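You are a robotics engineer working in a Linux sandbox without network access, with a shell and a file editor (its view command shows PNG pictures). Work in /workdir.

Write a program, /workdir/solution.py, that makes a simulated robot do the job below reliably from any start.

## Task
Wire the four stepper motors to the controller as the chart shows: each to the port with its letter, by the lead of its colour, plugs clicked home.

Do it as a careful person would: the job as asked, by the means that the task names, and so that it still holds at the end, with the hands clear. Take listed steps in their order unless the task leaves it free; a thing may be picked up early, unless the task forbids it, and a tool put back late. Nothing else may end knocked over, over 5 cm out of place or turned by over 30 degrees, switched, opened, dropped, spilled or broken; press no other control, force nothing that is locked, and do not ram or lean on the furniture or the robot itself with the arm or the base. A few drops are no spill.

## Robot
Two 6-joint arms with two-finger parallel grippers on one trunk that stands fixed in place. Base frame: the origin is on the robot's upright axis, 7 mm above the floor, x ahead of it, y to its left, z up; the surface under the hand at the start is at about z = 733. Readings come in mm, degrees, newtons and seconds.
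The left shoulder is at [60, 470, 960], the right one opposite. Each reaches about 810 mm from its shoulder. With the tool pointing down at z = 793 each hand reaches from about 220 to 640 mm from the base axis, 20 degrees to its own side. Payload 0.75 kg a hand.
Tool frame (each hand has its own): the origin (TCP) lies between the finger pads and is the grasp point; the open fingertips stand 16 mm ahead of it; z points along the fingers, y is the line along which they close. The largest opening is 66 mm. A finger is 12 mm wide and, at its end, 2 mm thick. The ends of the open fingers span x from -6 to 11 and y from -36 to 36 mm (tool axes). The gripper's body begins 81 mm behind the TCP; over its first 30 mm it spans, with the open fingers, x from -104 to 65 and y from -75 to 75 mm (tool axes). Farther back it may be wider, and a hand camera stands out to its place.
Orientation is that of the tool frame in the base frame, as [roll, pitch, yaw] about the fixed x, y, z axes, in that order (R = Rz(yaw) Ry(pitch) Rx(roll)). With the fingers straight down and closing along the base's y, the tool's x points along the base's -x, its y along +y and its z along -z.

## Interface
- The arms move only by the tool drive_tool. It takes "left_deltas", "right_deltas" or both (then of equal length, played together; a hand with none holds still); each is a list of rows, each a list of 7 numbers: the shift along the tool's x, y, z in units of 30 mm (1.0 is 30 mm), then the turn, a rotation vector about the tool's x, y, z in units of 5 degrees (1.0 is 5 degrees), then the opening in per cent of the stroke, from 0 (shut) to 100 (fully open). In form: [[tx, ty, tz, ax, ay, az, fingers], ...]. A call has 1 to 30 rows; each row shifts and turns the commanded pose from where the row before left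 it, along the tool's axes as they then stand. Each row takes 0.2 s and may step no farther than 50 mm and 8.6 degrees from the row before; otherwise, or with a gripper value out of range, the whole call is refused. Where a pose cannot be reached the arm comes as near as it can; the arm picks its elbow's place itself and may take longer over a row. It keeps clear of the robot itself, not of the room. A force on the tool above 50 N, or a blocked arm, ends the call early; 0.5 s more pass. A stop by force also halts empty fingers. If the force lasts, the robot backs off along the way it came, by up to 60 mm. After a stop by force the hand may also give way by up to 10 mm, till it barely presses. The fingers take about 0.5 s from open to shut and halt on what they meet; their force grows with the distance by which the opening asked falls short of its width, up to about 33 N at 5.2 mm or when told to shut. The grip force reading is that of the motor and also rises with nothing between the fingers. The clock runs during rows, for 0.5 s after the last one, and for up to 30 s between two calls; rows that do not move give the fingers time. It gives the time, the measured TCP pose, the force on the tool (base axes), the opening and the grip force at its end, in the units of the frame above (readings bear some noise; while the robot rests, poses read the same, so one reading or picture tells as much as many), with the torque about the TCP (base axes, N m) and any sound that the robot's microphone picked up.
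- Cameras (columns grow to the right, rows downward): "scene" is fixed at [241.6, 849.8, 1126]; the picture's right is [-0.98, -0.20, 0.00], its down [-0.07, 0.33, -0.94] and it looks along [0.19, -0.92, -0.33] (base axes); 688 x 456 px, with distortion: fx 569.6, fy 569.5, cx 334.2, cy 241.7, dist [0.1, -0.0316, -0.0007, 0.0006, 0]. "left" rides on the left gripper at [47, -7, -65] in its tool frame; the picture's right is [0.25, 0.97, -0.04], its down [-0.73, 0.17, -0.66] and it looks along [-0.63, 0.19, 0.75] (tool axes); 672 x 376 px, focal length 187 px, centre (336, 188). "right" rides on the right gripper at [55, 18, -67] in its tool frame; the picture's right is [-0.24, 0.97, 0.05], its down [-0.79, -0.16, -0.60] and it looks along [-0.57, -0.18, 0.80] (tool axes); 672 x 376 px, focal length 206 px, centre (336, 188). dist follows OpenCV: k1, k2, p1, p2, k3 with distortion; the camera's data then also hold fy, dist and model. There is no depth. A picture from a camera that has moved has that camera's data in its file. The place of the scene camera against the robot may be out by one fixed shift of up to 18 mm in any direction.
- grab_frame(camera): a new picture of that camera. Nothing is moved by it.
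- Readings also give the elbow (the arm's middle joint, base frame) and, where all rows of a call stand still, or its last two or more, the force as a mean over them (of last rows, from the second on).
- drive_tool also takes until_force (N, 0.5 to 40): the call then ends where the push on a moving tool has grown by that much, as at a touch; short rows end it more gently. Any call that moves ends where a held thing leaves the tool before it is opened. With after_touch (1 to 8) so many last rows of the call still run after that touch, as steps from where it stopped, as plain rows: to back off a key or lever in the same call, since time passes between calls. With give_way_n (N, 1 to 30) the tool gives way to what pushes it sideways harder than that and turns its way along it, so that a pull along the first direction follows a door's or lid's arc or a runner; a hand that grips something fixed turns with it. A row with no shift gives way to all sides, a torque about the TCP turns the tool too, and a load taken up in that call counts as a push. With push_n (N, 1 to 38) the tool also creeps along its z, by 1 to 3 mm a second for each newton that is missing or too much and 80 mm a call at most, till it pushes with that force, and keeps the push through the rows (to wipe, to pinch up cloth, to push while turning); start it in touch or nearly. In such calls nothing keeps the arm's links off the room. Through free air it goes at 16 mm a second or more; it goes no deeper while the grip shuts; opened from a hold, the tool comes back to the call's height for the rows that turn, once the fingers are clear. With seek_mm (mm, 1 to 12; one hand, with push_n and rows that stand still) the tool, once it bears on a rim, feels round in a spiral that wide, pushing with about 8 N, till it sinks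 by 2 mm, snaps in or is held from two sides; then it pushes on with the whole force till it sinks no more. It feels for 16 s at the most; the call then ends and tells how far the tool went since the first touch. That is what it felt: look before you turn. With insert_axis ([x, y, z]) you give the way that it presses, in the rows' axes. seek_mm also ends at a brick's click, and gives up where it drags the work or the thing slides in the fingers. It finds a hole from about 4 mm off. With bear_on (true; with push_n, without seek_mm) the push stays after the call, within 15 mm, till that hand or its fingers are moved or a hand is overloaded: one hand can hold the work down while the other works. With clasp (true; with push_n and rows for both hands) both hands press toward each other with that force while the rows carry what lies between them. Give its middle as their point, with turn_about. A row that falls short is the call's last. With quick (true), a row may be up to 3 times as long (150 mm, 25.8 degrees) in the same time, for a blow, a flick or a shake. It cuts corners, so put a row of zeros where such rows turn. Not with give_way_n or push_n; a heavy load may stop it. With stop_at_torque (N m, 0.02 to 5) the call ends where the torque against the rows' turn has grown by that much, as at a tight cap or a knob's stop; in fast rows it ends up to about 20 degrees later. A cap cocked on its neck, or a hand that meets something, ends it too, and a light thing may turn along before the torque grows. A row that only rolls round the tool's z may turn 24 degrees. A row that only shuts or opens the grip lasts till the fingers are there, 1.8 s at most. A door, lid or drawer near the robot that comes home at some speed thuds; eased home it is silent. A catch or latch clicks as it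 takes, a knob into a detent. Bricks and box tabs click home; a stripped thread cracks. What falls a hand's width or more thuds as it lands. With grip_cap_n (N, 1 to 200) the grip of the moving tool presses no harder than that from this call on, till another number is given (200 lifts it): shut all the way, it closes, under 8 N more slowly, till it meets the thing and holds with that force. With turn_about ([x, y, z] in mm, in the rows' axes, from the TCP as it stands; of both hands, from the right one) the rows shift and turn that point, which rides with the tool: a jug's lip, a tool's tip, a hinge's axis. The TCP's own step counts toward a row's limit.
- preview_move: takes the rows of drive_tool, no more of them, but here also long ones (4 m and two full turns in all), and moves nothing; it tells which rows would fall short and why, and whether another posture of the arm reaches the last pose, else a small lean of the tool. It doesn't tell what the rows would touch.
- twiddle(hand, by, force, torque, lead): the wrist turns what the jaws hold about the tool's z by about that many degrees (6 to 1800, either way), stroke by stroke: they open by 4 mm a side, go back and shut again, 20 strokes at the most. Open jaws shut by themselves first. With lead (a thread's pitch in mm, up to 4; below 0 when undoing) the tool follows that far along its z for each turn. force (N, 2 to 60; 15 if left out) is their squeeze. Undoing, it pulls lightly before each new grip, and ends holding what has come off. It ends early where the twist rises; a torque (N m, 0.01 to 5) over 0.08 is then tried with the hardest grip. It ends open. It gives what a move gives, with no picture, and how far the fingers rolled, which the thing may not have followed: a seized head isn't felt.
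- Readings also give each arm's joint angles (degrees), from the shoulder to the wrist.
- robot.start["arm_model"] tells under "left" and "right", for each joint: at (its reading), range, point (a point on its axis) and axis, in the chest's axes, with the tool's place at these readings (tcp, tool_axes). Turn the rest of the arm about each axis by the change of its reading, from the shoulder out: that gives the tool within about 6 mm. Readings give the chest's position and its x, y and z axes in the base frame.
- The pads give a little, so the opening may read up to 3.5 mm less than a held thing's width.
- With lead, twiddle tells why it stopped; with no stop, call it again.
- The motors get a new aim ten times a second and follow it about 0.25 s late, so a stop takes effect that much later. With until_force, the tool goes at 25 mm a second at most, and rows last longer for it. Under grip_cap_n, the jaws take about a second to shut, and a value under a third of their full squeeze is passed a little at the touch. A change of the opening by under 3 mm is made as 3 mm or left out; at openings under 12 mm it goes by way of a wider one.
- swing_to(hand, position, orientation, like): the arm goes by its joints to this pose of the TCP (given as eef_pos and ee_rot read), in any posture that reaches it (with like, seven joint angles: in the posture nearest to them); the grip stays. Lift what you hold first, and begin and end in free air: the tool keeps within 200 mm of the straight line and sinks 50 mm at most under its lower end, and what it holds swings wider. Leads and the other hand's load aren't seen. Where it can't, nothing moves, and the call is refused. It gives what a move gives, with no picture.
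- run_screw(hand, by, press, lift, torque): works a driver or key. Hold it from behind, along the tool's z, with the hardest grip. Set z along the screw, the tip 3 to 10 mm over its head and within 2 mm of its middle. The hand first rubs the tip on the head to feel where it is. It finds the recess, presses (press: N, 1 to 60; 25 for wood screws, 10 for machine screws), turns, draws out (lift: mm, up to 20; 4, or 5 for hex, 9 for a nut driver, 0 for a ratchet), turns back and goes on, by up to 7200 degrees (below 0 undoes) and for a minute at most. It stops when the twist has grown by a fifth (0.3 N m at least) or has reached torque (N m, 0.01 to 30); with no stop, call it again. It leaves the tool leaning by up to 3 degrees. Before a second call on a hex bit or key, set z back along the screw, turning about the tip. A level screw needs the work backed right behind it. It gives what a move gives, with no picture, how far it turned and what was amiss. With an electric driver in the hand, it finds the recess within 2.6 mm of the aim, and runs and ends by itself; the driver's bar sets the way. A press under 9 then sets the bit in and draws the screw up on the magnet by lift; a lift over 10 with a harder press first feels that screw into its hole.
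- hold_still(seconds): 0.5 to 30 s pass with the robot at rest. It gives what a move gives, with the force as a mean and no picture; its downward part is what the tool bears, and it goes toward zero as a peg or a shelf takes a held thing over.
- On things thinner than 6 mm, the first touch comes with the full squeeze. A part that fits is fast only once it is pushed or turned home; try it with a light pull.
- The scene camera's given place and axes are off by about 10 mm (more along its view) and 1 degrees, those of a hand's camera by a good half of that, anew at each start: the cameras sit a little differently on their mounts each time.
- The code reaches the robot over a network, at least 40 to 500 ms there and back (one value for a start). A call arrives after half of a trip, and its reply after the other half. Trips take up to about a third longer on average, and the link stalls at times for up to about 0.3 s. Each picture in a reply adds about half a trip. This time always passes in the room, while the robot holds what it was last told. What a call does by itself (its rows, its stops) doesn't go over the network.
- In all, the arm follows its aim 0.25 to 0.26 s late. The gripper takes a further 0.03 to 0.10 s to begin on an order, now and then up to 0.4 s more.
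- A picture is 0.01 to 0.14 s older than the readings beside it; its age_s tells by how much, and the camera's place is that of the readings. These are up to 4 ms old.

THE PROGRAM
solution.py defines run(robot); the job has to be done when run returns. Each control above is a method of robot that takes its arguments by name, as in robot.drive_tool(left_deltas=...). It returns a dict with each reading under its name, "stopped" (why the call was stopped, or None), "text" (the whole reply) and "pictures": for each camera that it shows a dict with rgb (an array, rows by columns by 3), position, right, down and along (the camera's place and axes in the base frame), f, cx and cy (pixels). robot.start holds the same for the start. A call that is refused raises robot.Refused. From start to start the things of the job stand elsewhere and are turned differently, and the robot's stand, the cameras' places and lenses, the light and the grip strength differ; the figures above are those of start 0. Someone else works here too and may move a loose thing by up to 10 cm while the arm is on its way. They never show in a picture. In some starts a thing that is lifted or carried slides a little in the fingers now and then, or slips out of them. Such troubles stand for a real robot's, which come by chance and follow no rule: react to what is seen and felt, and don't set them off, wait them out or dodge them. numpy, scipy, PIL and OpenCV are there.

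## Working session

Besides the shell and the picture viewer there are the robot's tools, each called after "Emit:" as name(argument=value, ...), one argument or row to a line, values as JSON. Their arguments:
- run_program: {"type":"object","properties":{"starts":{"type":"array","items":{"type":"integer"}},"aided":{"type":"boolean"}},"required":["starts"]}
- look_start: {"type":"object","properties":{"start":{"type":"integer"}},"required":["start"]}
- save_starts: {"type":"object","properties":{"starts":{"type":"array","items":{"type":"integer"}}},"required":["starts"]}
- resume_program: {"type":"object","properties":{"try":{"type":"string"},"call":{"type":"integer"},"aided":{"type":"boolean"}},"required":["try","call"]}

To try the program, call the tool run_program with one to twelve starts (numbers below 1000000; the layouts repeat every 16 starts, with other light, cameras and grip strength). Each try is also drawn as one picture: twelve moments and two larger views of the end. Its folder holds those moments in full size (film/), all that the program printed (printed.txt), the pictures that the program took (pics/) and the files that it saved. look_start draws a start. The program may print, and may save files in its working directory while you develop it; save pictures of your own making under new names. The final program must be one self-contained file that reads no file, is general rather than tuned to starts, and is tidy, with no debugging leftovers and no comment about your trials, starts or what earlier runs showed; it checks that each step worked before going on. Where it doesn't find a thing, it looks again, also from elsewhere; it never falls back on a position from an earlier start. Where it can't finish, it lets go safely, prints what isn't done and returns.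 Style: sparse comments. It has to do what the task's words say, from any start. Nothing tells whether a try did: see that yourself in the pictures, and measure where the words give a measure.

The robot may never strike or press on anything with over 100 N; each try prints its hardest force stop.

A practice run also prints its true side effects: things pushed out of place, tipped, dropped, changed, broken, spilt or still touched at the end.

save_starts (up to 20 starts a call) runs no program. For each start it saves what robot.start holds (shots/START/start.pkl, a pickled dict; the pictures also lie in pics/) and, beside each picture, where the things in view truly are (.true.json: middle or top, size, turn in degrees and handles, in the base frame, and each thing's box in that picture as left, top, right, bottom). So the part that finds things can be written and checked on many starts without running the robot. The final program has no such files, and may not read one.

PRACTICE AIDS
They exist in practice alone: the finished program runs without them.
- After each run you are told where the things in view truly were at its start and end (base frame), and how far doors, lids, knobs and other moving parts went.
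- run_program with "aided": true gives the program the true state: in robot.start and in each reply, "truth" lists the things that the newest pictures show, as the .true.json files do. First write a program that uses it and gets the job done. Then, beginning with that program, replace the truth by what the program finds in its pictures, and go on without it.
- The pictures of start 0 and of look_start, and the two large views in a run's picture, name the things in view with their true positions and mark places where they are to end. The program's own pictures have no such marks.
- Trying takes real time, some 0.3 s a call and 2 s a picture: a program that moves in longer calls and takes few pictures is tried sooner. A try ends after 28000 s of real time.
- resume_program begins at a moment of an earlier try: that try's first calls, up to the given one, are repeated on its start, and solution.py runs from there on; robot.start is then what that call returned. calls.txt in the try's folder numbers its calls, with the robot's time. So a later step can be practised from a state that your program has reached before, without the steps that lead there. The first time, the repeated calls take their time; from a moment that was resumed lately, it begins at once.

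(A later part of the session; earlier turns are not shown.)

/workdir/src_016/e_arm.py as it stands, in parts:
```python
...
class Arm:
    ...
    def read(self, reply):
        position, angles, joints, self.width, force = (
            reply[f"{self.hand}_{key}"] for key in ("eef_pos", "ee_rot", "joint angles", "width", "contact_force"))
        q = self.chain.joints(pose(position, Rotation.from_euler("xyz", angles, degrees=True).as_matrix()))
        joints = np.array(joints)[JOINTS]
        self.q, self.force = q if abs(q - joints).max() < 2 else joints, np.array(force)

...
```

Emit:
run_program(
  starts=[1,3,4,12],
  aided=true,
)

```text
start 1: the program ran to its end; ended at 615 s after 458 calls; force stops 0; side effects: none; picture: runs/017_start1/film.png
truly, at the start (base frame, mm): green motor lead middle [278.0, -13.0, 750.0]; green motor plug middle [290.0, 233.0, 754.0], turned -5.0 degrees; green motor plug middle [308.0, -260.0, 754.0], turned -166.0 degrees; yellow motor lead middle [337.0, -75.0, 750.0]; yellow motor plug middle [346.0, 174.0, 754.0], turned -2.0 degrees; yellow motor plug middle [331.0, -324.0, 754.0], turned 178.0 degrees; blue motor lead middle [388.0, -32.0, 750.0]; blue motor plug middle [429.0, 209.0, 754.0], turned -15.0 degrees; blue motor plug middle [403.0, -275.0, 754.0], turned 174.0 degrees; red motor lead middle [515.0, -58.0, 750.0]; red motor plug middle [505.0, 184.0, 754.0], turned 29.0 degrees; red motor plug middle [520.0, -298.0, 754.0], turned -160.0 degrees; dropper bottle middle [320.0, 321.0, 802.0], turned -91.0 degrees; dusting brush middle [291.0, 369.0, 803.0], turned -77.0 degrees; grease pot middle [294.0, 441.0, 781.0], turned -85.0 degrees
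truly, at the end (base frame, mm): green motor lead middle [404.0, 17.0, 761.0]; green motor plug middle [531.0, 80.0, 777.0], turned -91.0 degrees; green motor plug middle [527.0, -81.0, 777.0], turned -91.0 degrees; yellow motor lead middle [455.0, -73.0, 767.0]; yellow motor plug middle [532.0, 124.0, 777.0], turned -91.0 degrees; yellow motor plug middle [522.0, -275.0, 777.0], turned -93.0 degrees; blue motor lead middle [416.0, -83.0, 758.0]; blue motor plug middle [530.0, 37.0, 777.0], turned -91.0 degrees; blue motor plug middle [523.0, -210.0, 777.0], turned -92.0 degrees; red motor lead middle [429.0, 17.0, 758.0]; red motor plug middle [533.0, 167.0, 777.0], turned -91.0 degrees; red motor plug middle [525.0, -145.0, 777.0], turned -92.0 degrees; dusting brush middle [291.0, 369.0, 803.0], turned -77.0 degrees; dropper bottle middle [320.0, 321.0, 802.0], turned -91.0 degrees; grease pot middle [294.0, 441.0, 781.0], turned -85.0 degrees; cleaning caddy middle [512.0, 431.0, 769.0], turned -100.0 degrees
All eight plugs are home.

start 3: the program ran to its end; ended at 620 s after 406 calls; force stops 0; side effects: none; picture: runs/017_start3/film.png
truly, at the start (base frame, mm): green motor lead middle [332.0, 45.0, 737.0]; green motor plug middle [321.0, 290.0, 741.0], turned 5.0 degrees; green motor plug middle [278.0, -188.0, 741.0], turned 161.0 degrees; yellow motor lead middle [357.0, 39.0, 737.0]; yellow motor plug middle [364.0, 287.0, 741.0], turned -2.0 degrees; yellow motor plug middle [368.0, -203.0, 741.0], turned -145.0 degrees; blue motor lead middle [420.0, 116.0, 738.0]; blue motor plug middle [464.0, 349.0, 741.0], turned -49.0 degrees; blue motor plug middle [495.0, -89.0, 741.0], turned -112.0 degrees; red motor lead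 middle [445.0, 83.0, 737.0]; red motor plug middle [438.0, 304.0, 741.0], turned -25.0 degrees; red motor plug middle [437.0, -150.0, 741.0], turned 178.0 degrees; dropper bottle middle [292.0, 446.0, 784.0], turned -135.0 degrees; dusting brush middle [351.0, 516.0, 785.0], turned -41.0 degrees
truly, at the end (base frame, mm): green motor lead middle [421.0, 141.0, 747.0]; green motor plug middle [544.0, 219.0, 763.0], turned -89.0 degrees; green motor plug middle [550.0, 58.0, 764.0], turned -87.0 degrees; yellow motor lead middle [472.0, 59.0, 749.0]; yellow motor plug middle [542.0, 262.0, 763.0], turned -87.0 degrees; yellow motor plug middle [557.0, -136.0, 764.0], turned -90.0 degrees; blue motor lead middle [450.0, 82.0, 745.0]; blue motor plug middle [545.0, 177.0, 762.0], turned -89.0 degrees; red motor lead middle [461.0, 141.0, 745.0]; red motor plug middle [541.0, 305.0, 762.0], turned -88.0 degrees; red motor plug middle [552.0, -7.0, 764.0], turned -87.0 degrees; dropper bottle middle [292.0, 446.0, 784.0], turned -135.0 degrees; dusting brush middle [351.0, 516.0, 785.0], turned -41.0 degrees; cleaning caddy middle [546.0, 550.0, 753.0], turned -88.0 degrees
All eight plugs are home.

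start 4: the program ran to its end; ended at 633 s after 408 calls; force stops 0; side effects: none; picture: runs/017_start4/film.png
truly, at the start (base frame, mm): green motor lead middle [300.0, 105.0, 750.0]; green motor plug middle [257.0, 343.0, 753.0], turned 3.0 degrees; green motor plug middle [371.0, -128.0, 753.0], turned -179.0 degrees; yellow motor lead middle [312.0, 5.0, 749.0]; yellow motor plug middle [329.0, 243.0, 753.0], turned -29.0 degrees; yellow motor plug middle [257.0, -226.0, 753.0], turned 152.0 degrees; blue motor lead middle [351.0, 88.0, 749.0]; blue motor plug middle [370.0, 320.0, 753.0], turned 11.0 degrees; blue motor plug middle [400.0, -151.0, 753.0], turned -168.0 degrees; red motor lead middle [458.0, 0.0, 749.0]; red motor plug middle [431.0, 229.0, 753.0], turned 41.0 degrees; red motor plug middle [483.0, -221.0, 753.0], turned -143.0 degrees; dropper bottle middle [355.0, 408.0, 795.0], turned -97.0 degrees; dusting brush middle [286.0, 478.0, 796.0], turned -96.0 degrees; cleaning caddy middle [521.0, 491.0, 765.0], turned -83.0 degrees; grease pot middle [276.0, 556.0, 776.0], turned -67.0 degrees
truly, at the end (base frame, mm): green motor lead middle [406.0, 91.0, 757.0]; green motor plug middle [531.0, 168.0, 775.0], turned -89.0 degrees; green motor plug middle [533.0, 6.0, 776.0], turned -88.0 degrees; yellow motor lead middle [459.0, 9.0, 768.0]; yellow motor plug middle [530.0, 210.0, 775.0], turned -87.0 degrees; yellow motor plug middle [535.0, -188.0, 776.0], turned -91.0 degrees; blue motor lead middle [427.0, 20.0, 758.0]; blue motor plug middle [532.0, 124.0, 775.0], turned -89.0 degrees; blue motor plug middle [534.0, -123.0, 776.0], turned -89.0 degrees; red motor lead middle [430.0, 95.0, 757.0];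 red motor plug middle [530.0, 254.0, 775.0], turned -89.0 degrees; red motor plug middle [533.0, -58.0, 776.0], turned -91.0 degrees; dusting brush middle [286.0, 478.0, 796.0], turned -96.0 degrees; dropper bottle middle [355.0, 408.0, 795.0], turned -97.0 degrees; grease pot middle [276.0, 556.0, 776.0], turned -67.0 degrees; bed glue stick middle [346.0, 606.0, 790.0], turned -90.0 degrees
All eight plugs are home.

start 12: the program ran to its end; ended at 609 s after 463 calls; force stops 0; side effects: none; picture: runs/017_start12/film.png
truly, at the start (base frame, mm): green motor lead middle [322.0, -21.0, 739.0]; green motor plug middle [300.0, 221.0, 742.0], turned 7.0 degrees; green motor plug middle [297.0, -252.0, 742.0], turned 150.0 degrees; yellow motor lead middle [340.0, -9.0, 738.0]; yellow motor plug middle [357.0, 226.0, 742.0], turned -15.0 degrees; yellow motor plug middle [324.0, -248.0, 742.0], turned 167.0 degrees; blue motor lead middle [366.0, -17.0, 739.0]; blue motor plug middle [385.0, 196.0, 742.0], turned -33.0 degrees; blue motor plug middle [416.0, -254.0, 742.0], turned 178.0 degrees; red motor lead middle [449.0, -40.0, 738.0]; red motor plug middle [506.0, 164.0, 742.0], turned -59.0 degrees; red motor plug middle [501.0, -279.0, 742.0], turned -165.0 degrees; dropper bottle middle [338.0, 343.0, 791.0], turned -45.0 degrees; dusting brush middle [314.0, 423.0, 792.0], turned -94.0 degrees
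truly, at the end (base frame, mm): green motor lead middle [402.0, 63.0, 748.0]; green motor plug middle [533.0, 114.0, 765.0], turned -95.0 degrees; green motor plug middle [516.0, -45.0, 765.0], turned -95.0 degrees; yellow motor lead middle [442.0, -34.0, 751.0]; yellow motor plug middle [538.0, 158.0, 765.0], turned -95.0 degrees; yellow motor plug middle [496.0, -239.0, 765.0], turned -96.0 degrees; blue motor lead middle [425.0, -46.0, 747.0]; blue motor plug middle [529.0, 70.0, 765.0], turned -96.0 degrees; blue motor plug middle [503.0, -175.0, 765.0], turned -95.0 degrees; red motor lead middle [426.0, 57.0, 745.0]; red motor plug middle [543.0, 203.0, 765.0], turned -96.0 degrees; red motor plug middle [510.0, -110.0, 765.0], turned -96.0 degrees; dusting brush middle [314.0, 423.0, 792.0], turned -94.0 degrees; dropper bottle middle [338.0, 343.0, 791.0], turned -45.0 degrees; cleaning caddy middle [535.0, 408.0, 757.0], turned -93.0 degrees
All eight plugs are home.
```

```bash
cd /workdir && cp -r src src_017 && cat > summ.py << 'EOF'
import sys,re,glob,collections
for run in sys.argv[1:]:
    for d in sorted(glob.glob(f'runs/{run}*')):
        try: L=open(d+'/notes.txt').read().split('\n')
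        except: print(d,'no notes'); continue
        c=collections.Counter()
        for l in L:
            if ' WORK ' in l:
                for k in ('PLUG','MOVE','DRAG'):
                    if ' '+k+' ' in l: c[k]+=1
            if 'PROBE' in l: c['probe']+=1
            if 'REGRASP' in l: c['regrasp']+=1
            if 'INSERT True' in l: c['insT']+=1
            if 'INSERT False' in l: c['insF']+=1
            if 'TROUBLE' in l: c['T:'+l.split('TROUBLE ')[1][:30]]+=1
            if 'TEXT' in l:
                for k in ('snap','pop','thud','stopped','reach','crack'):
                    if k in l: c[k]+=1
        gaps=[float(l.split()[-2]) for l in L if ' GAP ' in l][-8:]
        cpu=[l.split()[-1] for l in L if ' cpu ' in l]
        print(d,dict(c),gaps,cpu)
EOF
python3 summ.py 017; for s in 1 3 4 12; do echo == $s; grep -E "WORK|TROUBLE|INSERT|REGRASP|PROBE [1-9]" runs/017_start$s/notes.txt | cut -c1-170; done
```

```text
runs/017_start1 {'DRAG': 3, 'PLUG': 8, 'snap': 8, 'probe': 8, 'insT': 8, 'MOVE': 1} [0.23, 0.34, 0.29, 0.07, 0.36, -0.03, 0.46, 0.44] ['22.23']
runs/017_start12 {'DRAG': 1, 'PLUG': 8, 'snap': 8, 'probe': 12, 'insT': 8} [0.17, 0.52, 0.48, 0.11, 0.16, -0.0, 0.2, 0.47] ['22.26']
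runs/017_start3 {'PLUG': 8, 'snap': 8, 'probe': 8, 'insT': 8, 'MOVE': 1} [0.66, 0.5, 0.36, -2.11, 0.68, -0.04, 0.32, 0.59] ['21.83']
runs/017_start4 {'PLUG': 8, 'snap': 8, 'probe': 8, 'insT': 8} [0.5, 0.26, 0.47, -0.21, 0.37, -0.05, 0.72, 0.57] ['22.38']
== 1
 121.8 #64 WORK red lead to X of the motors [ 527.11 -311.79  755.65] -70.49 DRAG None None
 143.1 #81 WORK red lead to X of the motors [ 426.78 -290.44  755.65] -103.97 DRAG None None
 167.2 #98 WORK red lead to X of the motors [ 403.69 -232.26  755.65] -125.79 PLUG right 34
 203.1 #127 INSERT True 8.98 [  44.19   41.74   88.2   -46.76   33.15 -101.66]
 215.4 #135 WORK red lead to X of the controller [518.15 264.42 755.65] 103.53 DRAG None None
 237.9 #151 WORK red lead to X of the controller [474.7  160.53 755.65] 82.52 MOVE left 10
 264.2 #173 WORK red lead to X of the controller [471.75 130.68 755.65] 47.35 PLUG left 40
 295.7 #201 INSERT True 8.44 [ 41.67  40.31  94.46 -63.8   28.16 -91.99]
 303.7 #208 WORK blue lead to E of the controller [432.37 202.08 755.65] 66.01 PLUG left 40
 336.1 #236 INSERT True 8.92 [  52.5    55.03   64.59  -48.1    43.35 -102.67]
 348.3 #244 WORK blue lead to E of the motors [ 367.58 -299.75  755.65] -104.23 PLUG right 40
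 382.8 #273 INSERT True 9.32 [ 39.57  36.1  103.71 -75.93  25.3  -75.89]
 391.1 #280 WORK yellow lead to Y of the motors [ 333.55 -336.72  755.65] -92.3 PLUG right 40
 423.9 #308 INSERT True 8.94 [ 32.29  31.54 114.62 -99.94  20.53 -56.2 ]
 435.6 #316 WORK yellow lead to Y of the controller [348.8  141.22 755.65] 92.13 PLUG left 34
 471.3 #346 INSERT True 8.81 [  44.46   44.69   82.59  -42.94   35.28 -110.41]
 480.3 #353 WORK green lead to Z of the controller [296.84 243.34 755.65] 84.84 PLUG left 40
 518.3 #383 INSERT True 9.73 [ 49.4   49.43  75.79 -51.9   38.47 -99.41]
 529.7 #391 WORK green lead to Z of the motors [ 310.65 -281.11  755.65] -77.76 PLUG right 40
 562.6 #419 INSERT True 9.52 [ 51.01  49.49  75.92 -55.06  39.81 -91.06]
== 3
 132.4 #63 WORK blue lead to E of the controller [472.43 358.28 738.95] 41.99 PLUG left 40
 168.2 #91 INSERT True 8.42 [ 41.61  43.64  92.55 -69.6   30.49 -76.73]
 182.5 #99 WORK blue lead to E of the motors [ 514.65 -116.27  738.95] -22.13 PLUG right 40
 217.9 #128 INSERT True 8.62 [ 48.39  54.05  69.16 -51.31  37.   -99.16]
 227.0 #135 WORK red lead to X of the motors [ 440.78 -221.04  738.95] -100.57 PLUG right 40
 265.6 #163 INSERT True 8.25 [  52.89   66.02   43.07  -39.19   51.54 -110.19]
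 279.1 #171 WORK red lead to X of the controller [515.81 206.44 738.95] 15.64 PLUG left 40
 314.6 #199 INSERT True 8.52 [ 25.23  34.04 108.55 -63.52  16.62 -94.33]
 327.7 #207 WORK yellow lead to Y of the motors [ 376.42 -211.19  738.95] -55.75 PLUG right 40
 363.3 #235 INSERT True 8.52 [ 42.32  46.2   85.49 -59.66  26.52 -95.36]
 376.3 #243 WORK yellow lead to Y of the controller [363.9  288.26 738.95] 93.81 PLUG left 40
 413.7 #271 INSERT True 8.05 [ 32.23  36.66 108.03 -92.49  21.89 -59.99]
 426.1 #279 WORK green lead to Z of the motors [ 275.33 -197.15  738.95] -108.81 MOVE right 25
 457.6 #300 WORK green lead to Z of the motors [ 333.96 -120.16  738.95] -51.61 PLUG left 40
 502.6 #330 INSERT True 8.75 [ 50.15  56.78  63.39 -48.2   43.44 -94.21]
 513.5 #337 WORK green lead to Z of the controller [290.26 424.48 738.95] 146.44 PLUG left 45
 556.0 #366 INSERT True 8.67 [ 37.65  40.2  103.91 -98.07  27.01 -51.82]
== 4
 135.2 #64 WORK red lead to X of the motors [ 492.56 -230.21  754.25] -53.98 PLUG right 40
 171.9 #92 INSERT True 8.42 [ 51.73  52.03  70.61 -51.76  39.27 -99.42]
 221.0 #120 WORK red lead to X of the controller [459.7  323.53 754.25] 94.01 PLUG left 40
 259.5 #149 INSERT True 7.99 [ 32.97  33.33 110.41 -86.07  20.85 -69.03]
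 269.1 #156 WORK blue lead to E of the controller [371.39 331.23 754.25] 100.8 PLUG left 40
 311.4 #185 INSERT True 8.19 [ 45.69  43.53  87.74 -57.03  32.11 -89.87]
 322.7 #192 WORK green lead to Z of the controller [259.06 354.88 754.25] 93.34 PLUG left 40
 363.1 #221 INSERT True 9.02 [ 42.    40.01  96.19 -67.52  28.   -80.9 ]
 376.2 #229 WORK green lead to Z of the motors [ 380.6  -150.91  754.25] -77.75 PLUG right 45
 416.7 #259 INSERT True 8.11 [ 57.88  63.07  50.45 -52.87  50.01 -97.45]
 426.6 #266 WORK blue lead to E of the motors [ 407.51 -162.09  754.25] -69.58 PLUG right 40
 465.3 #295 INSERT True 7.99 [ 46.73  44.33  86.84 -61.45  31.01 -91.76]
 475.7 #302 WORK yellow lead to Y of the motors [ 253.79 -235.88  754.25] -118.19 PLUG right 40
 516.4 #331 INSERT True 8.66 [ 40.82  38.72  98.85 -73.36  24.82 -82.24]
 528.9 #339 WORK yellow lead to Y of the controller [331.05 225.46 754.25] 82.84 PLUG left 40
 570.1 #368 INSERT True 7.25 [ 38.22  36.17 103.89 -73.98  24.79 -74.08]
== 12
 120.0 #63 WORK red lead to X of the motors [ 502.98 -292.32  742.86] -74.64 DRAG None None
 143.9 #80 WORK red lead to X of the motors [ 451.76 -185.57  742.86] -65.62 PLUG right 40
 177.6 #110 INSERT True 8.6 [ 49.18  45.43  86.02 -52.39  36.85 -80.38]
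 189.9 #118 WORK red lead to X of the controller [520.82 181.51 742.86] 4.05 PLUG left 40
 230.8 #158 PROBE 1 [0.   2.25] [ 0.41 -0.51  1.41] [3.53 0.29 1.36]
 236.9 #161 INSERT True 8.59 [ 35.37  38.33 103.27 -83.17  17.85 -71.48]
 248.9 #169 WORK blue lead to E of the motors [ 414.11 -268.66  742.86] -91.03 PLUG right 40
 293.7 #208 PROBE 1 [0. 2.] [0.32 0.77 0.98] [ 7.84 -0.21  1.17]
 296.7 #210 INSERT True 7.91 [ 45.1   38.87 101.31 -66.6   31.28 -66.66]
 307.8 #218 WORK blue lead to E of the controller [387.08 219.03 742.86] 67.47 PLUG left 40
 346.4 #249 INSERT True 9.74 [ 48.62  48.95  80.17 -54.99  30.61 -90.6 ]
 355.1 #256 WORK yellow lead to Y of the controller [359.4  238.63 742.86] 75.0 PLUG left 40
 400.4 #296 PROBE 1 [0. 2.] [ 0.28 -0.87  1.92] [3.43 0.28 2.19]
 410.0 #300 INSERT True 8.89 [ 39.87  40.89  97.57 -73.56  20.15 -77.64]
 419.6 #307 WORK green lead to Z of the controller [297.88 234.33 742.86] 96.21 PLUG left 40
 457.2 #338 INSERT True 10.04 [ 44.75  44.84  87.87 -57.56  27.17 -89.59]
 469.0 #346 WORK yellow lead to Y of the motors [ 326.64 -250.66  742.86] -97.3 PLUG right 40
 513.8 #385 PROBE 1 [0. 2.] [0.77 0.51 1.49] [ 7.82 -0.82  1.27]
 516.6 #387 INSERT True 8.73 [ 38.27  32.83 113.74 -79.91  24.34 -57.35]
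 524.5 #394 WORK green lead to Z of the motors [ 295.38 -266.33  742.86] -98.18 PLUG right 40
 558.8 #424 INSERT True 8.92 [ 53.32  54.89  66.54 -45.37  46.02 -87.31]
```

View /workdir/runs/017_start3/film.png

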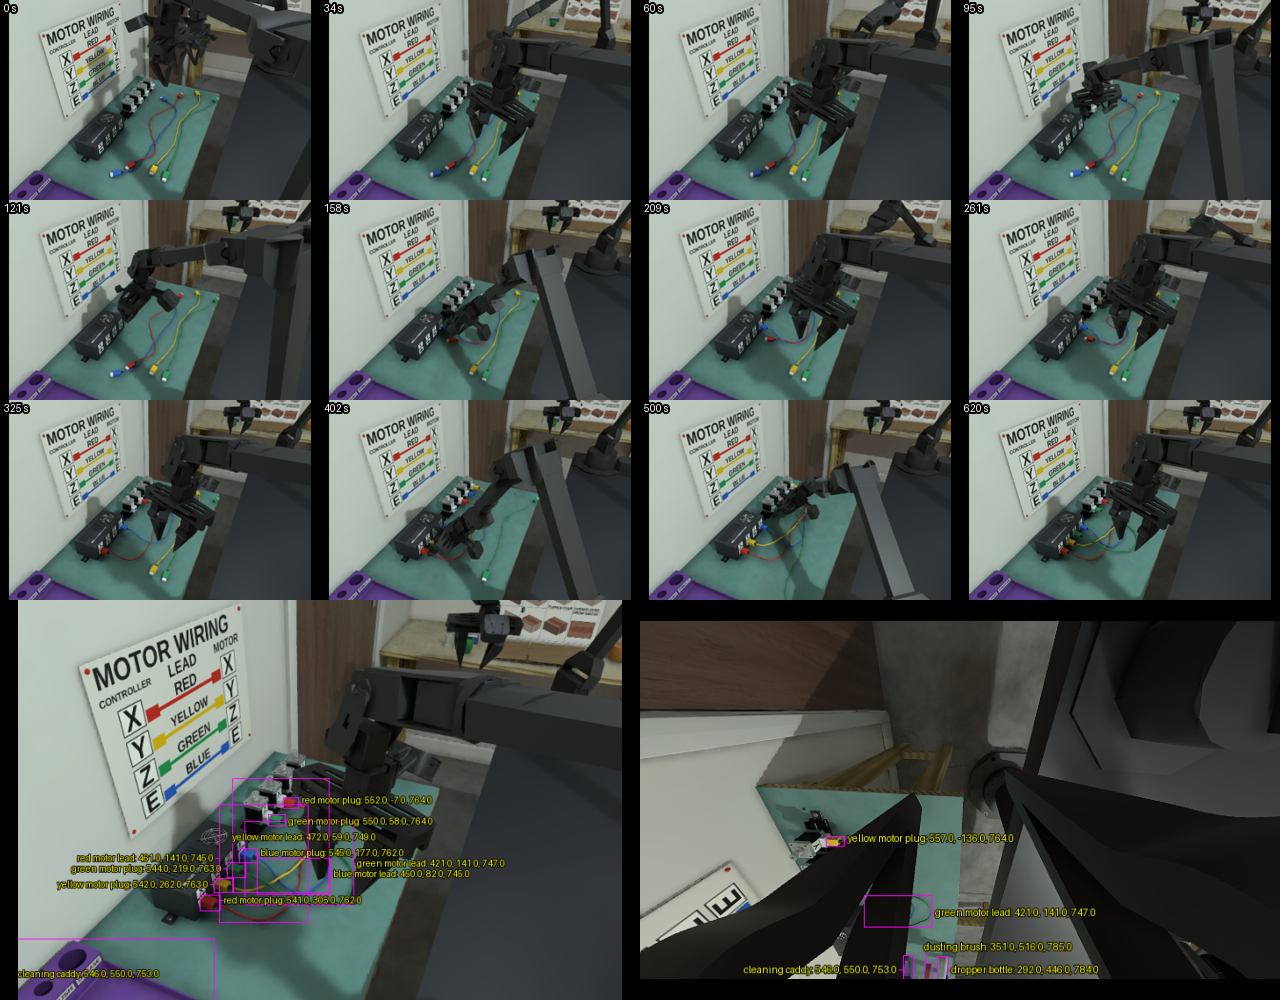

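```bash
cd /workdir && grep -E "GAP" runs/017_start3/notes.txt | cut -c1-170; cat src/a_geom.py src/b_chain.py; cat off.py
```

```text
 172.9 #95 GAP blue lead to E of the controller 0.11 True
 222.6 #132 GAP blue lead to E of the motors 0.27 True
 269.8 #167 GAP red lead to X of the motors 0.2 True
 319.6 #203 GAP red lead to X of the controller 0.51 True
 368.0 #239 GAP yellow lead to Y of the motors 0.56 True
 418.0 #275 GAP yellow lead to Y of the controller 0.37 True
 507.7 #334 GAP green lead to Z of the motors -0.36 True
 560.6 #370 GAP green lead to Z of the controller -0.12 True
 571.8 #375 GAP yellow lead to Y of the motors 0.66 True
 576.8 #379 GAP blue lead to E of the motors 0.5 True
 581.7 #383 GAP red lead to X of the motors 0.36 True
 594.5 #388 GAP green lead to Z of the motors -2.11 True
 599.8 #392 GAP blue lead to E of the controller 0.68 True
 604.4 #396 GAP green lead to Z of the controller -0.04 True
 609.1 #400 GAP yellow lead to Y of the controller 0.32 True
 614.1 #404 GAP red lead to X of the controller 0.59 True
"""Wires four stepper motors to their controller as the wall chart shows."""
import contextlib
import itertools

import cv2
import numpy as np
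from scipy.spatial.transform import Rotation

HANDS = ("left", "right")
SIDE = {"left": 1, "right": -1}
EX, EY, EZ = np.eye(3)


# ---------------------------------------------------------------- geometry

def turn(vector):
    """Rotation matrix of a rotation vector in degrees."""
    return cv2.Rodrigues(np.radians(np.asarray(vector, float)))[0]


def turn_of(R):
    return Rotation.from_matrix(R).as_rotvec(degrees=True)


def pose(p=(0, 0, 0), R=None):
    T = np.eye(4)
    T[:3, 3] = p
    if R is not None:
        T[:3, :3] = R
    return T


def inv(T):
    return pose(-T[:3, :3].T @ T[:3, 3], T[:3, :3].T)


def apply(T, points):
    return np.asarray(points, float) @ T[:3, :3].T + T[:3, 3]


def step(x):
    return pose(x[:3], turn(x[3:6]))


def unstep(T):
    return np.r_[T[:3, 3], turn_of(T[:3, :3])]


def shifted(T, offset):
    return pose(T[:3, 3] + offset, T[:3, :3])


def level(p, yaw):
    return pose(p, turn(EZ * yaw))


def heading(T):
    return float(np.degrees(np.arctan2(T[1, 0], T[0, 0])))


def wrap(angle):
    return (angle + 180) % 360 - 180


def hand_pose(p, yaw, lean):
    """Tool pose with the camera side toward yaw and the fingers leaning that way from straight down."""
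    return pose(p, turn(EZ * yaw) @ turn(-EY * lean) @ np.diag([1.0, -1, -1]))


def between(A, B, t):
    return pose(A[:3, 3] + t * (B[:3, 3] - A[:3, 3]), A[:3, :3] @ turn(t * turn_of(A[:3, :3].T @ B[:3, :3])))


def norm(v):
    return np.linalg.norm(v, axis=-1)


def jacobian(fun, x, h=1e-4):
    r = fun(x)
    return r, np.stack([(fun(x + d) - r) / h for d in np.eye(len(x)) * h], 1)


def hidden(eye, points, boxes):
    """Which points are behind one of the boxes (low corner, high corner) as seen from eye."""
    ray = eye - points
    ray = np.where(np.abs(ray) < 1e-9, 1e-9, ray)
    out = np.zeros(len(points), bool)
    for low, high in boxes:
        a, b = (np.add(low, 0.05) - points) / ray, (np.subtract(high, 0.05) - points) / ray
        out |= np.maximum(np.minimum(a, b).max(1), 0) < np.minimum(np.maximum(a, b).min(1), 1)
    return out


def corners(low, high):
    return np.array(list(itertools.product(*zip(low, high))), float)


# ---------------------------------------------------------------- kinematics

JOINTS = [0, 1, 3, 4, 5, 6]


class Chain:
    """Waist, shoulder, elbow and a spherical wrist, with the lengths of the robot's arm model."""

    def __init__(self, model, chest):
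        at = np.array(model["at"])[JOINTS]
        points = np.array(model["point"])[JOINTS] + chest
        self.range = np.array(model["range"])[JOINTS]
        self.sense = np.sign(model["axis"][0][2])
        self.shoulder = points[1]
        upper = points[2] - points[1]
        self.upper, self.fore = norm(upper), norm(points[4] - points[2])
        self.hand = norm(np.add(model["tcp"], chest) - points[4])
        self.crank = np.degrees(np.arctan2(upper @ turn(EZ * self.sense * at[0])[:, 0], upper[2])) - at[1]

    def frames(self, q):
        """Tool pose, and a point on and the direction of each joint's axis."""
        s = self.sense
        waist = turn(EZ * s * q[0])
        elbow = self.shoulder + waist @ turn(EY * (q[1] + self.crank))[:, 2] * self.upper
        fore = waist @ turn(EY * (q[1] + q[2])) @ turn(EZ * s * q[3])
        wrist = elbow + fore[:, 2] * self.fore
        R = fore @ turn(EY * q[4]) @ turn(EZ * s * q[5])
        points = np.array([self.shoulder, self.shoulder, elbow, wrist, wrist, wrist])
        axes = np.array([s * EZ, waist[:, 1], waist[:, 1], s * fore[:, 2], fore[:, 1], s * R[:, 2]])
        return pose(wrist + R[:, 2] * self.hand, R), points, axes

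    def tool(self, q):
        return self.frames(q)[0]

    def joints(self, T):
        """Joint angles for a tool pose, elbow up; where the arm is too short, it points that way."""
        w, a, b = T[:3, 3] - T[:3, 2] * self.hand - self.shoulder, self.upper, self.fore
        d = np.clip(norm(w), abs(a - b) + 1, 0.9992 * (a + b))
        waist = np.degrees(np.arctan2(w[1], w[0]))
        slope = np.degrees(np.arccos(w[2] / norm(w)))
        upper = slope - np.degrees(np.arccos((a * a + d * d - b * b) / (2 * a * d))) - self.crank
        fore = slope + np.degrees(np.arccos((b * b + d * d - a * a) / (2 * b * d)))
        R = (turn(EZ * waist) @ turn(EY * fore)).T @ T[:3, :3]
        roll, bend, spin = np.degrees([np.arctan2(R[1, 2], R[0, 2]), np.arccos(np.clip(R[2, 2], -1, 1)),
                                       np.arctan2(R[2, 1], -R[2, 0])])
        return np.array([self.sense * waist, upper, fore - upper, self.sense * roll, bend, self.sense * spin])

    def lever(self, q, point):
        """Matrix from force (N) and moment (N m) at a point to the joints' torques."""
        _, points, axes = self.frames(q)
        return np.c_[np.cross(axes, point - points) / 1000, axes]

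    def weight(self, q):
        """Rough torque of the arm's own weight on each joint."""
        T, points, axes = self.frames(q)
        masses = [(0.8, 0.3 * points[1] + 0.7 * points[2], 2), (0.8, 0.45 * points[2] + 0.55 * points[3], 3),
                  (0.85, apply(T, [-12, 0, -95]), 6)]
        return sum(9.81e-3 * kg * np.cross(centre - points, axes)[:, 2] * (np.arange(6) < n) for kg, centre, n in masses)

import glob,pickle,sys,time
for f in sorted(glob.glob('/workdir/src/[a-y]_*.py')): exec(compile(open(f).read(),f,'exec'))
np.set_printoptions(precision=2,suppress=True,linewidth=200)
from mont import mont
QUIET=[1]
def note(*a):
    if not QUIET[0]: print(*a)
class FakeArm:
    def __init__(s,hand,model,bench): s.hand=hand;s.chain=Chain(model,[0,0,960]);s.bench=bench;s.mat_tint=np.array([-.28,-.1])
    @property
    def error(s): return s.bench.x[s.bench.of_arm[s.hand]]
    def true_tool(s,q,e=None):
        e=s.error if e is None else e
        return s.chain.tool(q+e[:6]+e[6:12]*s.chain.weight(q))
def load_old(run):
    L,M,am=pickle.load(open(run+'/log.pkl','rb')); b=Bench(); A={h:FakeArm(h,am[h],b) for h in HANDS}; V={h:[] for h in HANDS}
    for l in L:
        h=l['h']
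        if h=='scene': continue
        a=A[h];r=l['r'];a.q=a.chain.joints(pose(r[h+'_eef_pos'],Rotation.from_euler('xyz',r[h+'_ee_rot'],degrees=True).as_matrix()));a.width=r[h+'_width']
        if a.q is None: a.q=np.array(r[h+'_joint angles'])[JOINTS]
        v=View(l['pic'],a);v.truth=l['truth'];V[h].append(v)
    return b,V
def big(v,s=3): return cv2.resize(np.ascontiguousarray(v.rgb[...,::-1]).astype('u1'),None,fx=s,fy=s,interpolation=cv2.INTER_CUBIC)
def dots(im,uv,s,c,r=20):
    for p in uv: cv2.circle(im,tuple(np.round(((p+.5)*s-.5)*16).astype(int).tolist()),r,c,-1,cv2.LINE_AA,4)
def crop(im,c,w,h):
    return cv2.getRectSubPix(im,(w,h),(float(c[0]),float(c[1])))
def load(run):
    L=pickle.load(open(run+'/log.pkl','rb')); b=Bench(); A={h:FakeArm(h,L['model'][h],b) for h in HANDS}; V=[]
    fs=[f for f in glob.glob(run+'/pics/*.png') if int(f.split('/')[-1].split('_')[0])>0 and 'scene' not in f.split('/')[-1]]
    fs.sort(key=lambda f:int(f.split('/')[-1].split('_')[0]))
    for l,f in zip(L['views'],fs):
        a=A[l['hand']];a.q=l['q'];a.width=l['width'];a.mat_tint=l['tint']
        v=View(dict(l['pic'],rgb=cv2.imread(f)[...,::-1]),a);v.truth=l['truth'];v.n=l['n'];v.x=l['x'];v.file=f;V.append(v)
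    b.x=L['views'][-1]['x'].copy(); b.log=L; b.arms=A
    return b,V
def tagged(b,V,tag): return [v for v,l in zip(V,b.log['views']) if l.get('tag')==tag]
LOG={'views':[{}]}
def offline_job(run):
    b,V=load(run); j=Job.__new__(Job); j.bench=b; j.arms=[]; j.hand=hand_points(OPEN); j.ends=[]; j.arm=None
    for h in HANDS:
        a=Arm.__new__(Arm); a.hand=h;a.side=SIDE[h];a.bench=b;a.chain=b.arms[h].chain; j.arms.append(a)
    return j,b,V
def truth_plugs(v,colour=None):
    out=[]
    for t in v.truth or []:
        if 'plug' in t['name'] and (colour is None or t['name'].startswith(colour)):
            out.append(level(t['centre'],t['yaw']+90)@pose(R=turn(EY*(90-t['tilt'])))@pose(EX*12.5*t['size'][2]/43))
    return out
def draw_plug(im,v,P,s,c,size=1,th=1):
    for box in PlugShape.solids[:2]:
        C=corners(*box)*size; uv=v.pixels(apply(inv(v.cam)@P,C))
        for i in range(8):
            for j in range(i):
                if bin(i^j).count('1')==1: cv2.line(im,*[tuple(np.round(((uv[k]+.5)*s-.5)*16).astype(int).tolist()) for k in (i,j)],c,th,cv2.LINE_AA,4)
def show(run,ns,s=2,w=520,h=400,cols=3,out='v/m.jpg',bv=None,draw=True):
    b,V=bv or load(run); ims=[]
    for v,l in zip(V,b.log['views']):
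        if v.n in ns:
            im=big(v,s); c=v.centre*s
            for col,g,sp,P,x in l.get('plugs',[]):
                b.x=x
                if draw: draw_plug(im,v,P,s,(255,0,255),b.size)
                c=v.pixels(apply(inv(v.cam)@P,-8*EX))*s
            im=crop(im,c,w,h); cv2.putText(im,str(v.n),(5,20),0,.7,(255,255,255),2); ims.append(im)
    while len(ims)%cols: ims.append(ims[0]*0)
    cv2.imwrite(out,np.vstack([np.hstack(ims[i:i+cols]) for i in range(0,len(ims),cols)]),[1,88])
if 'fit_lying' not in globals():
    def fit_lying(v,c,P): return fit_plug(v,c,[P, P @ pose(EZ * 2, turn(EX * 90))], LYING)
import re
def job_at(run,n,jbv=None):
    j,b,V=jbv or offline_job(run); notes=open(run+'/notes.txt').read()
    if not hasattr(j,'ground'):
        ne=int(re.search(r'#(\d+) edges',notes)[1]); j.ground=Ground(b,[v for v in V if v.n<=ne and v.cam[2,2]<-.3])
    m=re.search(r'#%d WORK (\w+) lead to (\w) of the (\w+) \[(.*?)\] (\S+)'%n,notes); c,l,rn=m[1],m[2],m[3]
    j.view=[v for v in V if v.n<=n][-1]
    e=End(c,ROWS[rn=='motors'],l,('XYZE','ZXEY')[rn=='motors'].index(l)); e.place=level([float(x) for x in m[4].split()],float(m[5]))
    j.ground.plugs=[P for P in truth_plugs(j.view) if norm(P[:3,3]-e.place[:3,3])>12]
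    return j,b,V,e
def draw_ground(j,e,extra=()):
    g=j.ground; im=cv2.applyColorMap(np.uint8(np.clip(g.heights+20+10*(g.inland>0),0,170)*1.5),cv2.COLORMAP_VIRIDIS); im=cv2.resize(im,None,fx=3,fy=3,interpolation=cv2.INTER_NEAREST)
    for P,c in [(P,(255,255,255)) for P in g.plugs]+[(e.place,(0,0,255))]+[(P,(0,255,255)) for P in extra]:
        for box in PlugShape.solids: fill_hull(im,g.cells(apply(P,corners(*box)))*3+1,c)
    return np.ascontiguousarray(im.transpose(1,0,2)[::-1,::-1][:570])
def full(run,ns,cols=2,out='v/m.jpg',bv=None,s=1):
    b,V=bv or load(run); ims=[]; notes=open(run+'/notes.txt').read()
    for v,l in zip(V,b.log['views']):
        if v.n in ns:
            im=big(v,s); cv2.putText(im,str(v.n),(5,360*s),0,.7,(255,255,255),2); ims.append(im)
            m=re.search(r'#%d drag \S+ \[(.*?)\] \[(.*?)\]'%v.n,notes)
            if m:
                a,c=[tuple((v.pixels(apply(inv(v.cam),[float(x) for x in m[k].split()]))*s).astype(int).tolist()) for k in (1,2)]; cv2.arrowedLine(im,a,c,(255,0,255),1)
    while len(ims)%cols: ims.append(ims[0]*0)
    cv2.imwrite(out,np.vstack([np.hstack(ims[i:i+cols]) for i in range(0,len(ims),cols)]),[1,88])
```

Emit:
run_program(
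  starts=[5,6,7,8,9,11],
  aided=true,
)

```text
start 5: the program ran to its end; ended at 735 s after 447 calls; force stops 0; side effects: none; picture: runs/018_start5/film.png
truly, at the start (base frame, mm): green motor lead middle [331.0, 24.0, 746.0]; green motor plug middle [367.0, 247.0, 750.0], turned -54.0 degrees; green motor plug middle [331.0, -217.0, 750.0], turned 171.0 degrees; yellow motor lead middle [399.0, -54.0, 746.0]; yellow motor plug middle [338.0, 180.0, 750.0], turned 23.0 degrees; yellow motor plug middle [363.0, -288.0, 750.0], turned 161.0 degrees; blue motor lead middle [445.0, 53.0, 746.0]; blue motor plug middle [414.0, 289.0, 750.0], turned -8.0 degrees; blue motor plug middle [506.0, -184.0, 750.0], turned -179.0 degrees; red motor lead middle [530.0, -56.0, 746.0]; red motor plug middle [514.0, 168.0, 750.0], turned -26.0 degrees; red motor plug middle [560.0, -296.0, 750.0], turned 167.0 degrees; dropper bottle middle [283.0, 330.0, 793.0], turned -92.0 degrees; dusting brush middle [315.0, 380.0, 794.0], turned -98.0 degrees; grease pot middle [293.0, 456.0, 773.0], turned -83.0 degrees; cleaning caddy middle [514.0, 442.0, 762.0], turned -125.0 degrees
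truly, at the end (base frame, mm): green motor lead middle [416.0, 18.0, 755.0]; green motor plug middle [542.0, 100.0, 772.0], turned -90.0 degrees; green motor plug middle [545.0, -61.0, 773.0], turned -89.0 degrees; yellow motor lead middle [473.0, -58.0, 755.0]; yellow motor plug middle [541.0, 143.0, 772.0], turned -88.0 degrees; yellow motor plug middle [549.0, -256.0, 773.0], turned -89.0 degrees; blue motor lead middle [433.0, -66.0, 754.0]; blue motor plug middle [543.0, 56.0, 772.0], turned -89.0 degrees; blue motor plug middle [547.0, -191.0, 773.0], turned -89.0 degrees; red motor lead middle [458.0, 46.0, 755.0]; red motor plug middle [540.0, 187.0, 772.0], turned -91.0 degrees; red motor plug middle [546.0, -126.0, 773.0], turned -89.0 degrees; dusting brush middle [315.0, 380.0, 794.0], turned -98.0 degrees; dropper bottle middle [283.0, 330.0, 793.0], turned -92.0 degrees; cleaning caddy middle [514.0, 442.0, 762.0], turned -125.0 degrees
red lead to X of the motors: its plug is out of the hand's reach
red lead to X of the motors: its plug is out of the hand's reach
red lead to X of the motors: its plug is out of the hand's reach
red lead to X of the motors: its plug is out of the hand's reach
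All eight plugs are home.

start 6: the program ran to its end; ended at 922 s after 587 calls; force stops 0; side effects: none; picture: runs/018_start6/film.png
truly, at the start (base frame, mm): green motor lead middle [311.0, -3.0, 738.0]; green motor plug middle [335.0, 233.0, 742.0], turned -29.0 degrees; green motor plug middle [304.0, -245.0, 742.0], turned -177.0 degrees; yellow motor lead middle [429.0, -22.0, 738.0]; yellow motor plug middle [429.0, 210.0, 742.0], turned -35.0 degrees; yellow motor plug middle [470.0, -264.0, 742.0], turned -174.0 degrees; blue motor lead middle [494.0, -94.0, 738.0]; blue motor plug middle [544.0, 148.0, 742.0], turned -11.0 degrees; blue motor plug middle [424.0, -321.0, 742.0], turned 124.0 degrees; red motor lead middle [437.0, -76.0, 739.0]; red motor plug middle [486.0, 147.0, 742.0], turned -13.0 degrees; red motor plug middle [395.0, -307.0, 742.0], turned 136.0 degrees; dropper bottle middle [359.0, 268.0, 789.0], turned -68.0 degrees; dusting brush middle [325.0, 379.0, 790.0], turned -121.0 degrees
truly, at the end (base frame, mm): green motor lead middle [404.0, 8.0, 748.0]; green motor plug middle [534.0, 62.0, 763.0], turned -95.0 degrees; green motor plug middle [520.0, -99.0, 765.0], turned -95.0 degrees; yellow motor lead middle [424.0, -81.0, 744.0]; yellow motor plug middle [472.0, 136.0, 742.0], turned -60.0 degrees; yellow motor plug middle [503.0, -292.0, 764.0], turned -98.0 degrees; blue motor lead middle [407.0, -99.0, 744.0]; blue motor plug middle [531.0, 20.0, 763.0], turned -96.0 degrees; blue motor plug middle [508.0, -228.0, 764.0], turned -96.0 degrees; red motor lead middle [428.0, -6.0, 748.0]; red motor plug middle [541.0, 147.0, 763.0], turned -95.0 degrees; red motor plug middle [514.0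, -163.0, 764.0], turned -96.0 degrees; dusting brush middle [325.0, 379.0, 790.0], turned -121.0 degrees; grease pot middle [321.0, 469.0, 768.0], turned -59.0 degrees; dropper bottle middle [359.0, 268.0, 789.0], turned -68.0 degrees; cleaning caddy middle [540.0, 374.0, 756.0], turned -104.0 degrees
yellow lead to Y of the controller: its plug isn't in the socket
yellow lead to Y of the controller: the left arm was stopped (out of reach)
yellow lead to Y of the controller: the left arm was stopped (out of reach)
yellow lead to Y of the controller: the left arm was stopped (out of reach)
yellow lead to Y of the controller: the left arm was stopped (out of reach)
yellow lead to Y of the controller: the left arm was stopped (out of reach)
yellow lead to Y of the controller: the left arm was stopped (out of reach)
yellow lead to Y of the controller: the left arm was stopped (out of reach)
yellow lead to Y of the controller: the left arm was stopped (out of reach)
yellow lead to Y of the controller: the left arm was stopped (out of reach)
yellow lead to Y of the controller: the left arm was stopped (out of reach)
yellow lead to Y of the controller: the left arm was stopped (out of reach)
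yellow lead to Y of the controller: the left arm was stopped (out of reach)
yellow lead to Y of the controller: the left arm was stopped (out of reach)
yellow lead to Y of the controller: the left arm was stopped (out of reach)
yellow lead to Y of the controller: the left arm was stopped (out of reach)
yellow lead to Y of the controller: the left arm was stopped (out of reach)
yellow lead to Y of the controller: the left arm was stopped (out of reach)
yellow lead to Y of the controller: the left arm was stopped (out of reach)
yellow lead to Y of the controller: the left arm was stopped (out of reach)
Not done: yellow lead to Y of the controller

start 7: the program ran to its end; ended at 584 s after 408 calls; force stops 0; side effects: none; picture: runs/018_start7/film.png
truly, at the start (base frame, mm): green motor lead middle [297.0, -11.0, 749.0]; green motor plug middle [311.0, 230.0, 753.0], turned -4.0 degrees; green motor plug middle [296.0, -256.0, 753.0], turned 179.0 degrees; yellow motor lead middle [384.0, -40.0, 749.0]; yellow motor plug middle [335.0, 185.0, 753.0], turned 0.0 degrees; yellow motor plug middle [361.0, -260.0, 753.0], turned 155.0 degrees; blue motor lead middle [498.0, 43.0, 749.0]; blue motor plug middle [505.0, 291.0, 753.0], turned -1.0 degrees; blue motor plug middle [492.0, -205.0, 753.0], turned 179.0 degrees; red motor lead middle [496.0, -65.0, 750.0]; red motor plug middle [456.0, 181.0, 753.0], turned 11.0 degrees; red motor plug middle [560.0, -305.0, 753.0], turned -167.0 degrees; dusting brush middle [346.0, 356.0, 799.0], turned -126.0 degrees; dropper bottle middle [283.0, 324.0, 798.0], turned -43.0 degrees; grease pot middle [277.0, 465.0, 778.0], turned -55.0 degrees; cleaning caddy middle [501.0, 494.0, 766.0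], turned -82.0 degrees
truly, at the end (base frame, mm): green motor lead middle [421.0, 31.0, 760.0]; green motor plug middle [542.0, 104.0, 775.0], turned -86.0 degrees; green motor plug middle [547.0, -57.0, 776.0], turned -85.0 degrees; yellow motor lead middle [474.0, -54.0, 766.0]; yellow motor plug middle [541.0, 147.0, 775.0], turned -86.0 degrees; yellow motor plug middle [553.0, -251.0, 776.0], turned -90.0 degrees; blue motor lead middle [436.0, -57.0, 757.0]; blue motor plug middle [544.0, 63.0, 775.0], turned -89.0 degrees; blue motor plug middle [551.0, -187.0, 776.0], turned -87.0 degrees; red motor lead middle [443.0, 31.0, 757.0]; red motor plug middle [539.0, 189.0, 775.0], turned -86.0 degrees; red motor plug middle [549.0, -121.0, 776.0], turned -90.0 degrees; dusting brush middle [346.0, 356.0, 799.0], turned -126.0 degrees; dropper bottle middle [283.0, 324.0, 798.0], turned -43.0 degrees; cleaning caddy middle [501.0, 494.0, 766.0], turned -82.0 degrees
All eight plugs are home.

start 8: the program ran to its end; ended at 722 s after 456 calls; force stops 0; side effects: none; picture: runs/018_start8/film.png
truly, at the start (base frame, mm): green motor lead middle [305.0, 90.0, 733.0]; green motor plug middle [269.0, 329.0, 737.0], turned 20.0 degrees; green motor plug middle [257.0, -143.0, 737.0], turned 176.0 degrees; yellow motor lead middle [408.0, 90.0, 733.0]; yellow motor plug middle [384.0, 312.0, 737.0], turned 49.0 degrees; yellow motor plug middle [330.0, -126.0, 737.0], turned 128.0 degrees; blue motor lead middle [495.0, 132.0, 733.0]; blue motor plug middle [442.0, 368.0, 737.0], turned 27.0 degrees; blue motor plug middle [484.0, -106.0, 737.0], turned -166.0 degrees; red motor lead middle [379.0, 72.0, 734.0]; red motor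 plug middle [347.0, 308.0, 737.0], turned -12.0 degrees; red motor plug middle [409.0, -168.0, 737.0], turned 159.0 degrees; dropper bottle middle [333.0, 404.0, 779.0], turned -137.0 degrees; dusting brush middle [347.0, 489.0, 780.0], turned -51.0 degrees; grease pot middle [349.0, 543.0, 760.0], turned -127.0 degrees
truly, at the end (base frame, mm): green motor lead middle [367.0, 189.0, 740.0]; green motor plug middle [251.0, 408.0, 737.0], turned 27.0 degrees; green motor plug middle [529.0, 19.0, 761.0], turned -92.0 degrees; yellow motor lead middle [460.0, 32.0, 742.0]; yellow motor plug middle [534.0, 222.0, 759.0], turned -88.0 degrees; yellow motor plug middle [527.0, -176.0, 760.0], turned -92.0 degrees; blue motor lead middle [415.0, 20.0, 740.0]; blue motor plug middle [532.0, 138.0, 759.0], turned -92.0 degrees; blue motor plug middle [528.0, -111.0, 760.0], turned -90.0 degrees; red motor lead middle [436.0, 88.0, 742.0]; red motor plug middle [534.0, 265.0, 759.0], turned -88.0 degrees; red motor plug middle [529.0, -46.0, 760.0], turned -92.0 degrees; dropper bottle middle [333.0, 404.0, 779.0], turned -137.0 degrees; dusting brush middle [347.0, 489.0, 780.0], turned -51.0 degrees; grease pot middle [349.0, 543.0, 760.0], turned -127.0 degrees; bed glue stick middle [301.0, 587.0, 774.0], turned -73.0 degrees
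green lead to Z of the controller: its plug has gone
green lead to Z of the controller: the left arm was stopped (out of reach)
green lead to Z of the controller: the left arm was stopped (out of reach)
green lead to Z of the controller: the left arm was stopped (out of reach)
green lead to Z of the controller: the left arm was stopped (out of reach)
green lead to Z of the controller: the left arm was stopped (out of reach)
green lead to Z of the controller: the left arm was stopped (out of reach)
green lead to Z of the controller: the left arm was stopped (out of reach)
green lead to Z of the controller: the left arm was stopped (out of reach)
green lead to Z of the controller: the left arm was stopped (out of reach)
green lead to Z of the controller: the left arm was stopped (out of reach)
green lead to Z of the controller: the left arm was stopped (out of reach)
green lead to Z of the controller: the left arm was stopped (out of reach)
green lead to Z of the controller: the left arm was stopped (out of reach)
green lead to Z of the controller: the left arm was stopped (out of reach)
green lead to Z of the controller: the left arm was stopped (out of reach)
green lead to Z of the controller: the left arm was stopped (out of reach)
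green lead to Z of the controller: the left arm was stopped (out of reach)
green lead to Z of the controller: the left arm was stopped (out of reach)
green lead to Z of the controller: the left arm was stopped (out of reach)
Not done: green lead to Z of the controller

start 9: the program ran to its end; ended at 689 s after 479 calls; force stops 0; side effects: none; picture: runs/018_start9/film.png
truly, at the start (base frame, mm): green motor lead middle [328.0, -6.0, 750.0]; green motor plug middle [335.0, 237.0, 754.0], turned -6.0 degrees; green motor plug middle [246.0, -219.0, 754.0], turned 136.0 degrees; yellow motor lead middle [436.0, 28.0, 750.0]; yellow motor plug middle [456.0, 261.0, 754.0], turned -39.0 degrees; yellow motor plug middle [412.0, -208.0, 754.0], turned 146.0 degrees; blue motor lead middle [386.0, -52.0, 751.0]; blue motor plug middle [461.0, 185.0, 754.0], turned -8.0 degrees; blue motor plug middle [362.0, -295.0, 754.0], turned -168.0 degrees; red motor lead middle [522.0, -7.0, 750.0]; red motor plug middle [501.0, 239.0, 754.0], turned 4.0 degrees; red motor plug middle [477.0, -238.0, 754.0], turned 130.0 degrees; dropper bottle middle [341.0, 290.0, 803.0], turned -101.0 degrees; dusting brush middle [313.0, 397.0, 805.0], turned -94.0 degrees
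truly, at the end (base frame, mm): green motor lead middle [403.0, 22.0, 760.0]; green motor plug middle [536.0, 87.0, 777.0], turned -94.0 degrees; green motor plug middle [523.0, -73.0, 777.0], turned -94.0 degrees; yellow motor lead middle [452.0, -61.0, 760.0]; yellow motor plug middle [539.0, 131.0, 777.0], turned -94.0 degrees; yellow motor plug middle [509.0, -267.0, 777.0], turned -95.0 degrees; blue motor lead middle [430.0, -77.0, 760.0]; blue motor plug middle [532.0, 43.0, 778.0], turned -95.0 degrees; blue motor plug middle [513.0, -203.0, 777.0], turned -93.0 degrees; red motor lead middle [444.0, 7.0, 762.0]; red motor plug middle [542.0, 175.0, 777.0], turned -94.0 degrees; red motor plug middle [518.0, -138.0, 777.0], turned -94.0 degrees; dusting brush middle [313.0, 397.0, 805.0], turned -94.0 degrees; dropper bottle middle [341.0, 291.0, 803.0], turned -101.0 degrees; cleaning caddy middle [544.0, 421.0, 769.0], turned -100.0 degrees
All eight plugs are home.

start 11: the program ran to its end; ended at 837 s after 459 calls; force stops 0; side effects: none; picture: runs/018_start11/film.png
truly, at the start (base frame, mm): green motor lead middle [363.0, 137.0, 745.0]; green motor plug middle [309.0, 373.0, 750.0], turned 1.0 degrees; green motor plug middle [423.0, -99.0, 750.0], turned -172.0 degrees; yellow motor lead middle [362.0, 47.0, 746.0]; yellow motor plug middle [347.0, 292.0, 750.0], turned 0.0 degrees; yellow motor plug middle [423.0, -195.0, 750.0], turned -165.0 degrees; blue motor lead middle [496.0, 42.0, 745.0]; blue motor plug middle [421.0, 247.0, 750.0], turned 68.0 degrees; blue motor plug middle [524.0, -165.0, 750.0], turned -111.0 degrees; red motor lead middle [542.0, 83.0, 745.0]; red motor plug middle [437.0,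 286.0, 750.0], turned 51.0 degrees; red motor plug middle [557.0, -150.0, 750.0], turned 178.0 degrees; dropper bottle middle [318.0, 459.0, 794.0], turned -84.0 degrees; dusting brush middle [251.0, 533.0, 795.0], turned -60.0 degrees; grease pot middle [257.0, 591.0, 774.0], turned -43.0 degrees
truly, at the end (base frame, mm): green motor lead middle [426.0, 161.0, 755.0]; green motor plug middle [543.0, 241.0, 772.0], turned -83.0 degrees; green motor plug middle [562.0, 81.0, 773.0], turned -83.0 degrees; yellow motor lead middle [492.0, 81.0, 757.0]; yellow motor plug middle [538.0, 285.0, 772.0], turned -83.0 degrees; yellow motor plug middle [585.0, -112.0, 773.0], turned -84.0 degrees; blue motor lead middle [515.0, 95.0, 754.0]; blue motor plug middle [548.0, 197.0, 772.0], turned -84.0 degrees; blue motor plug middle [577.0, -48.0, 772.0], turned -82.0 degrees; red motor lead middle [453.0, 156.0, 753.0]; red motor plug middle [533.0, 329.0, 772.0], turned -83.0 degrees; red motor plug middle [569.0, 17.0, 772.0], turned -84.0 degrees; dropper bottle middle [318.0, 459.0, 794.0], turned -84.0 degrees; dusting brush middle [251.0, 533.0, 795.0], turned -60.0 degrees; grease pot middle [257.0, 591.0, 774.0], turned -43.0 degrees; cleaning caddy middle [436.0, 599.0, 762.0], turned -92.0 degrees
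All eight plugs are home.
```

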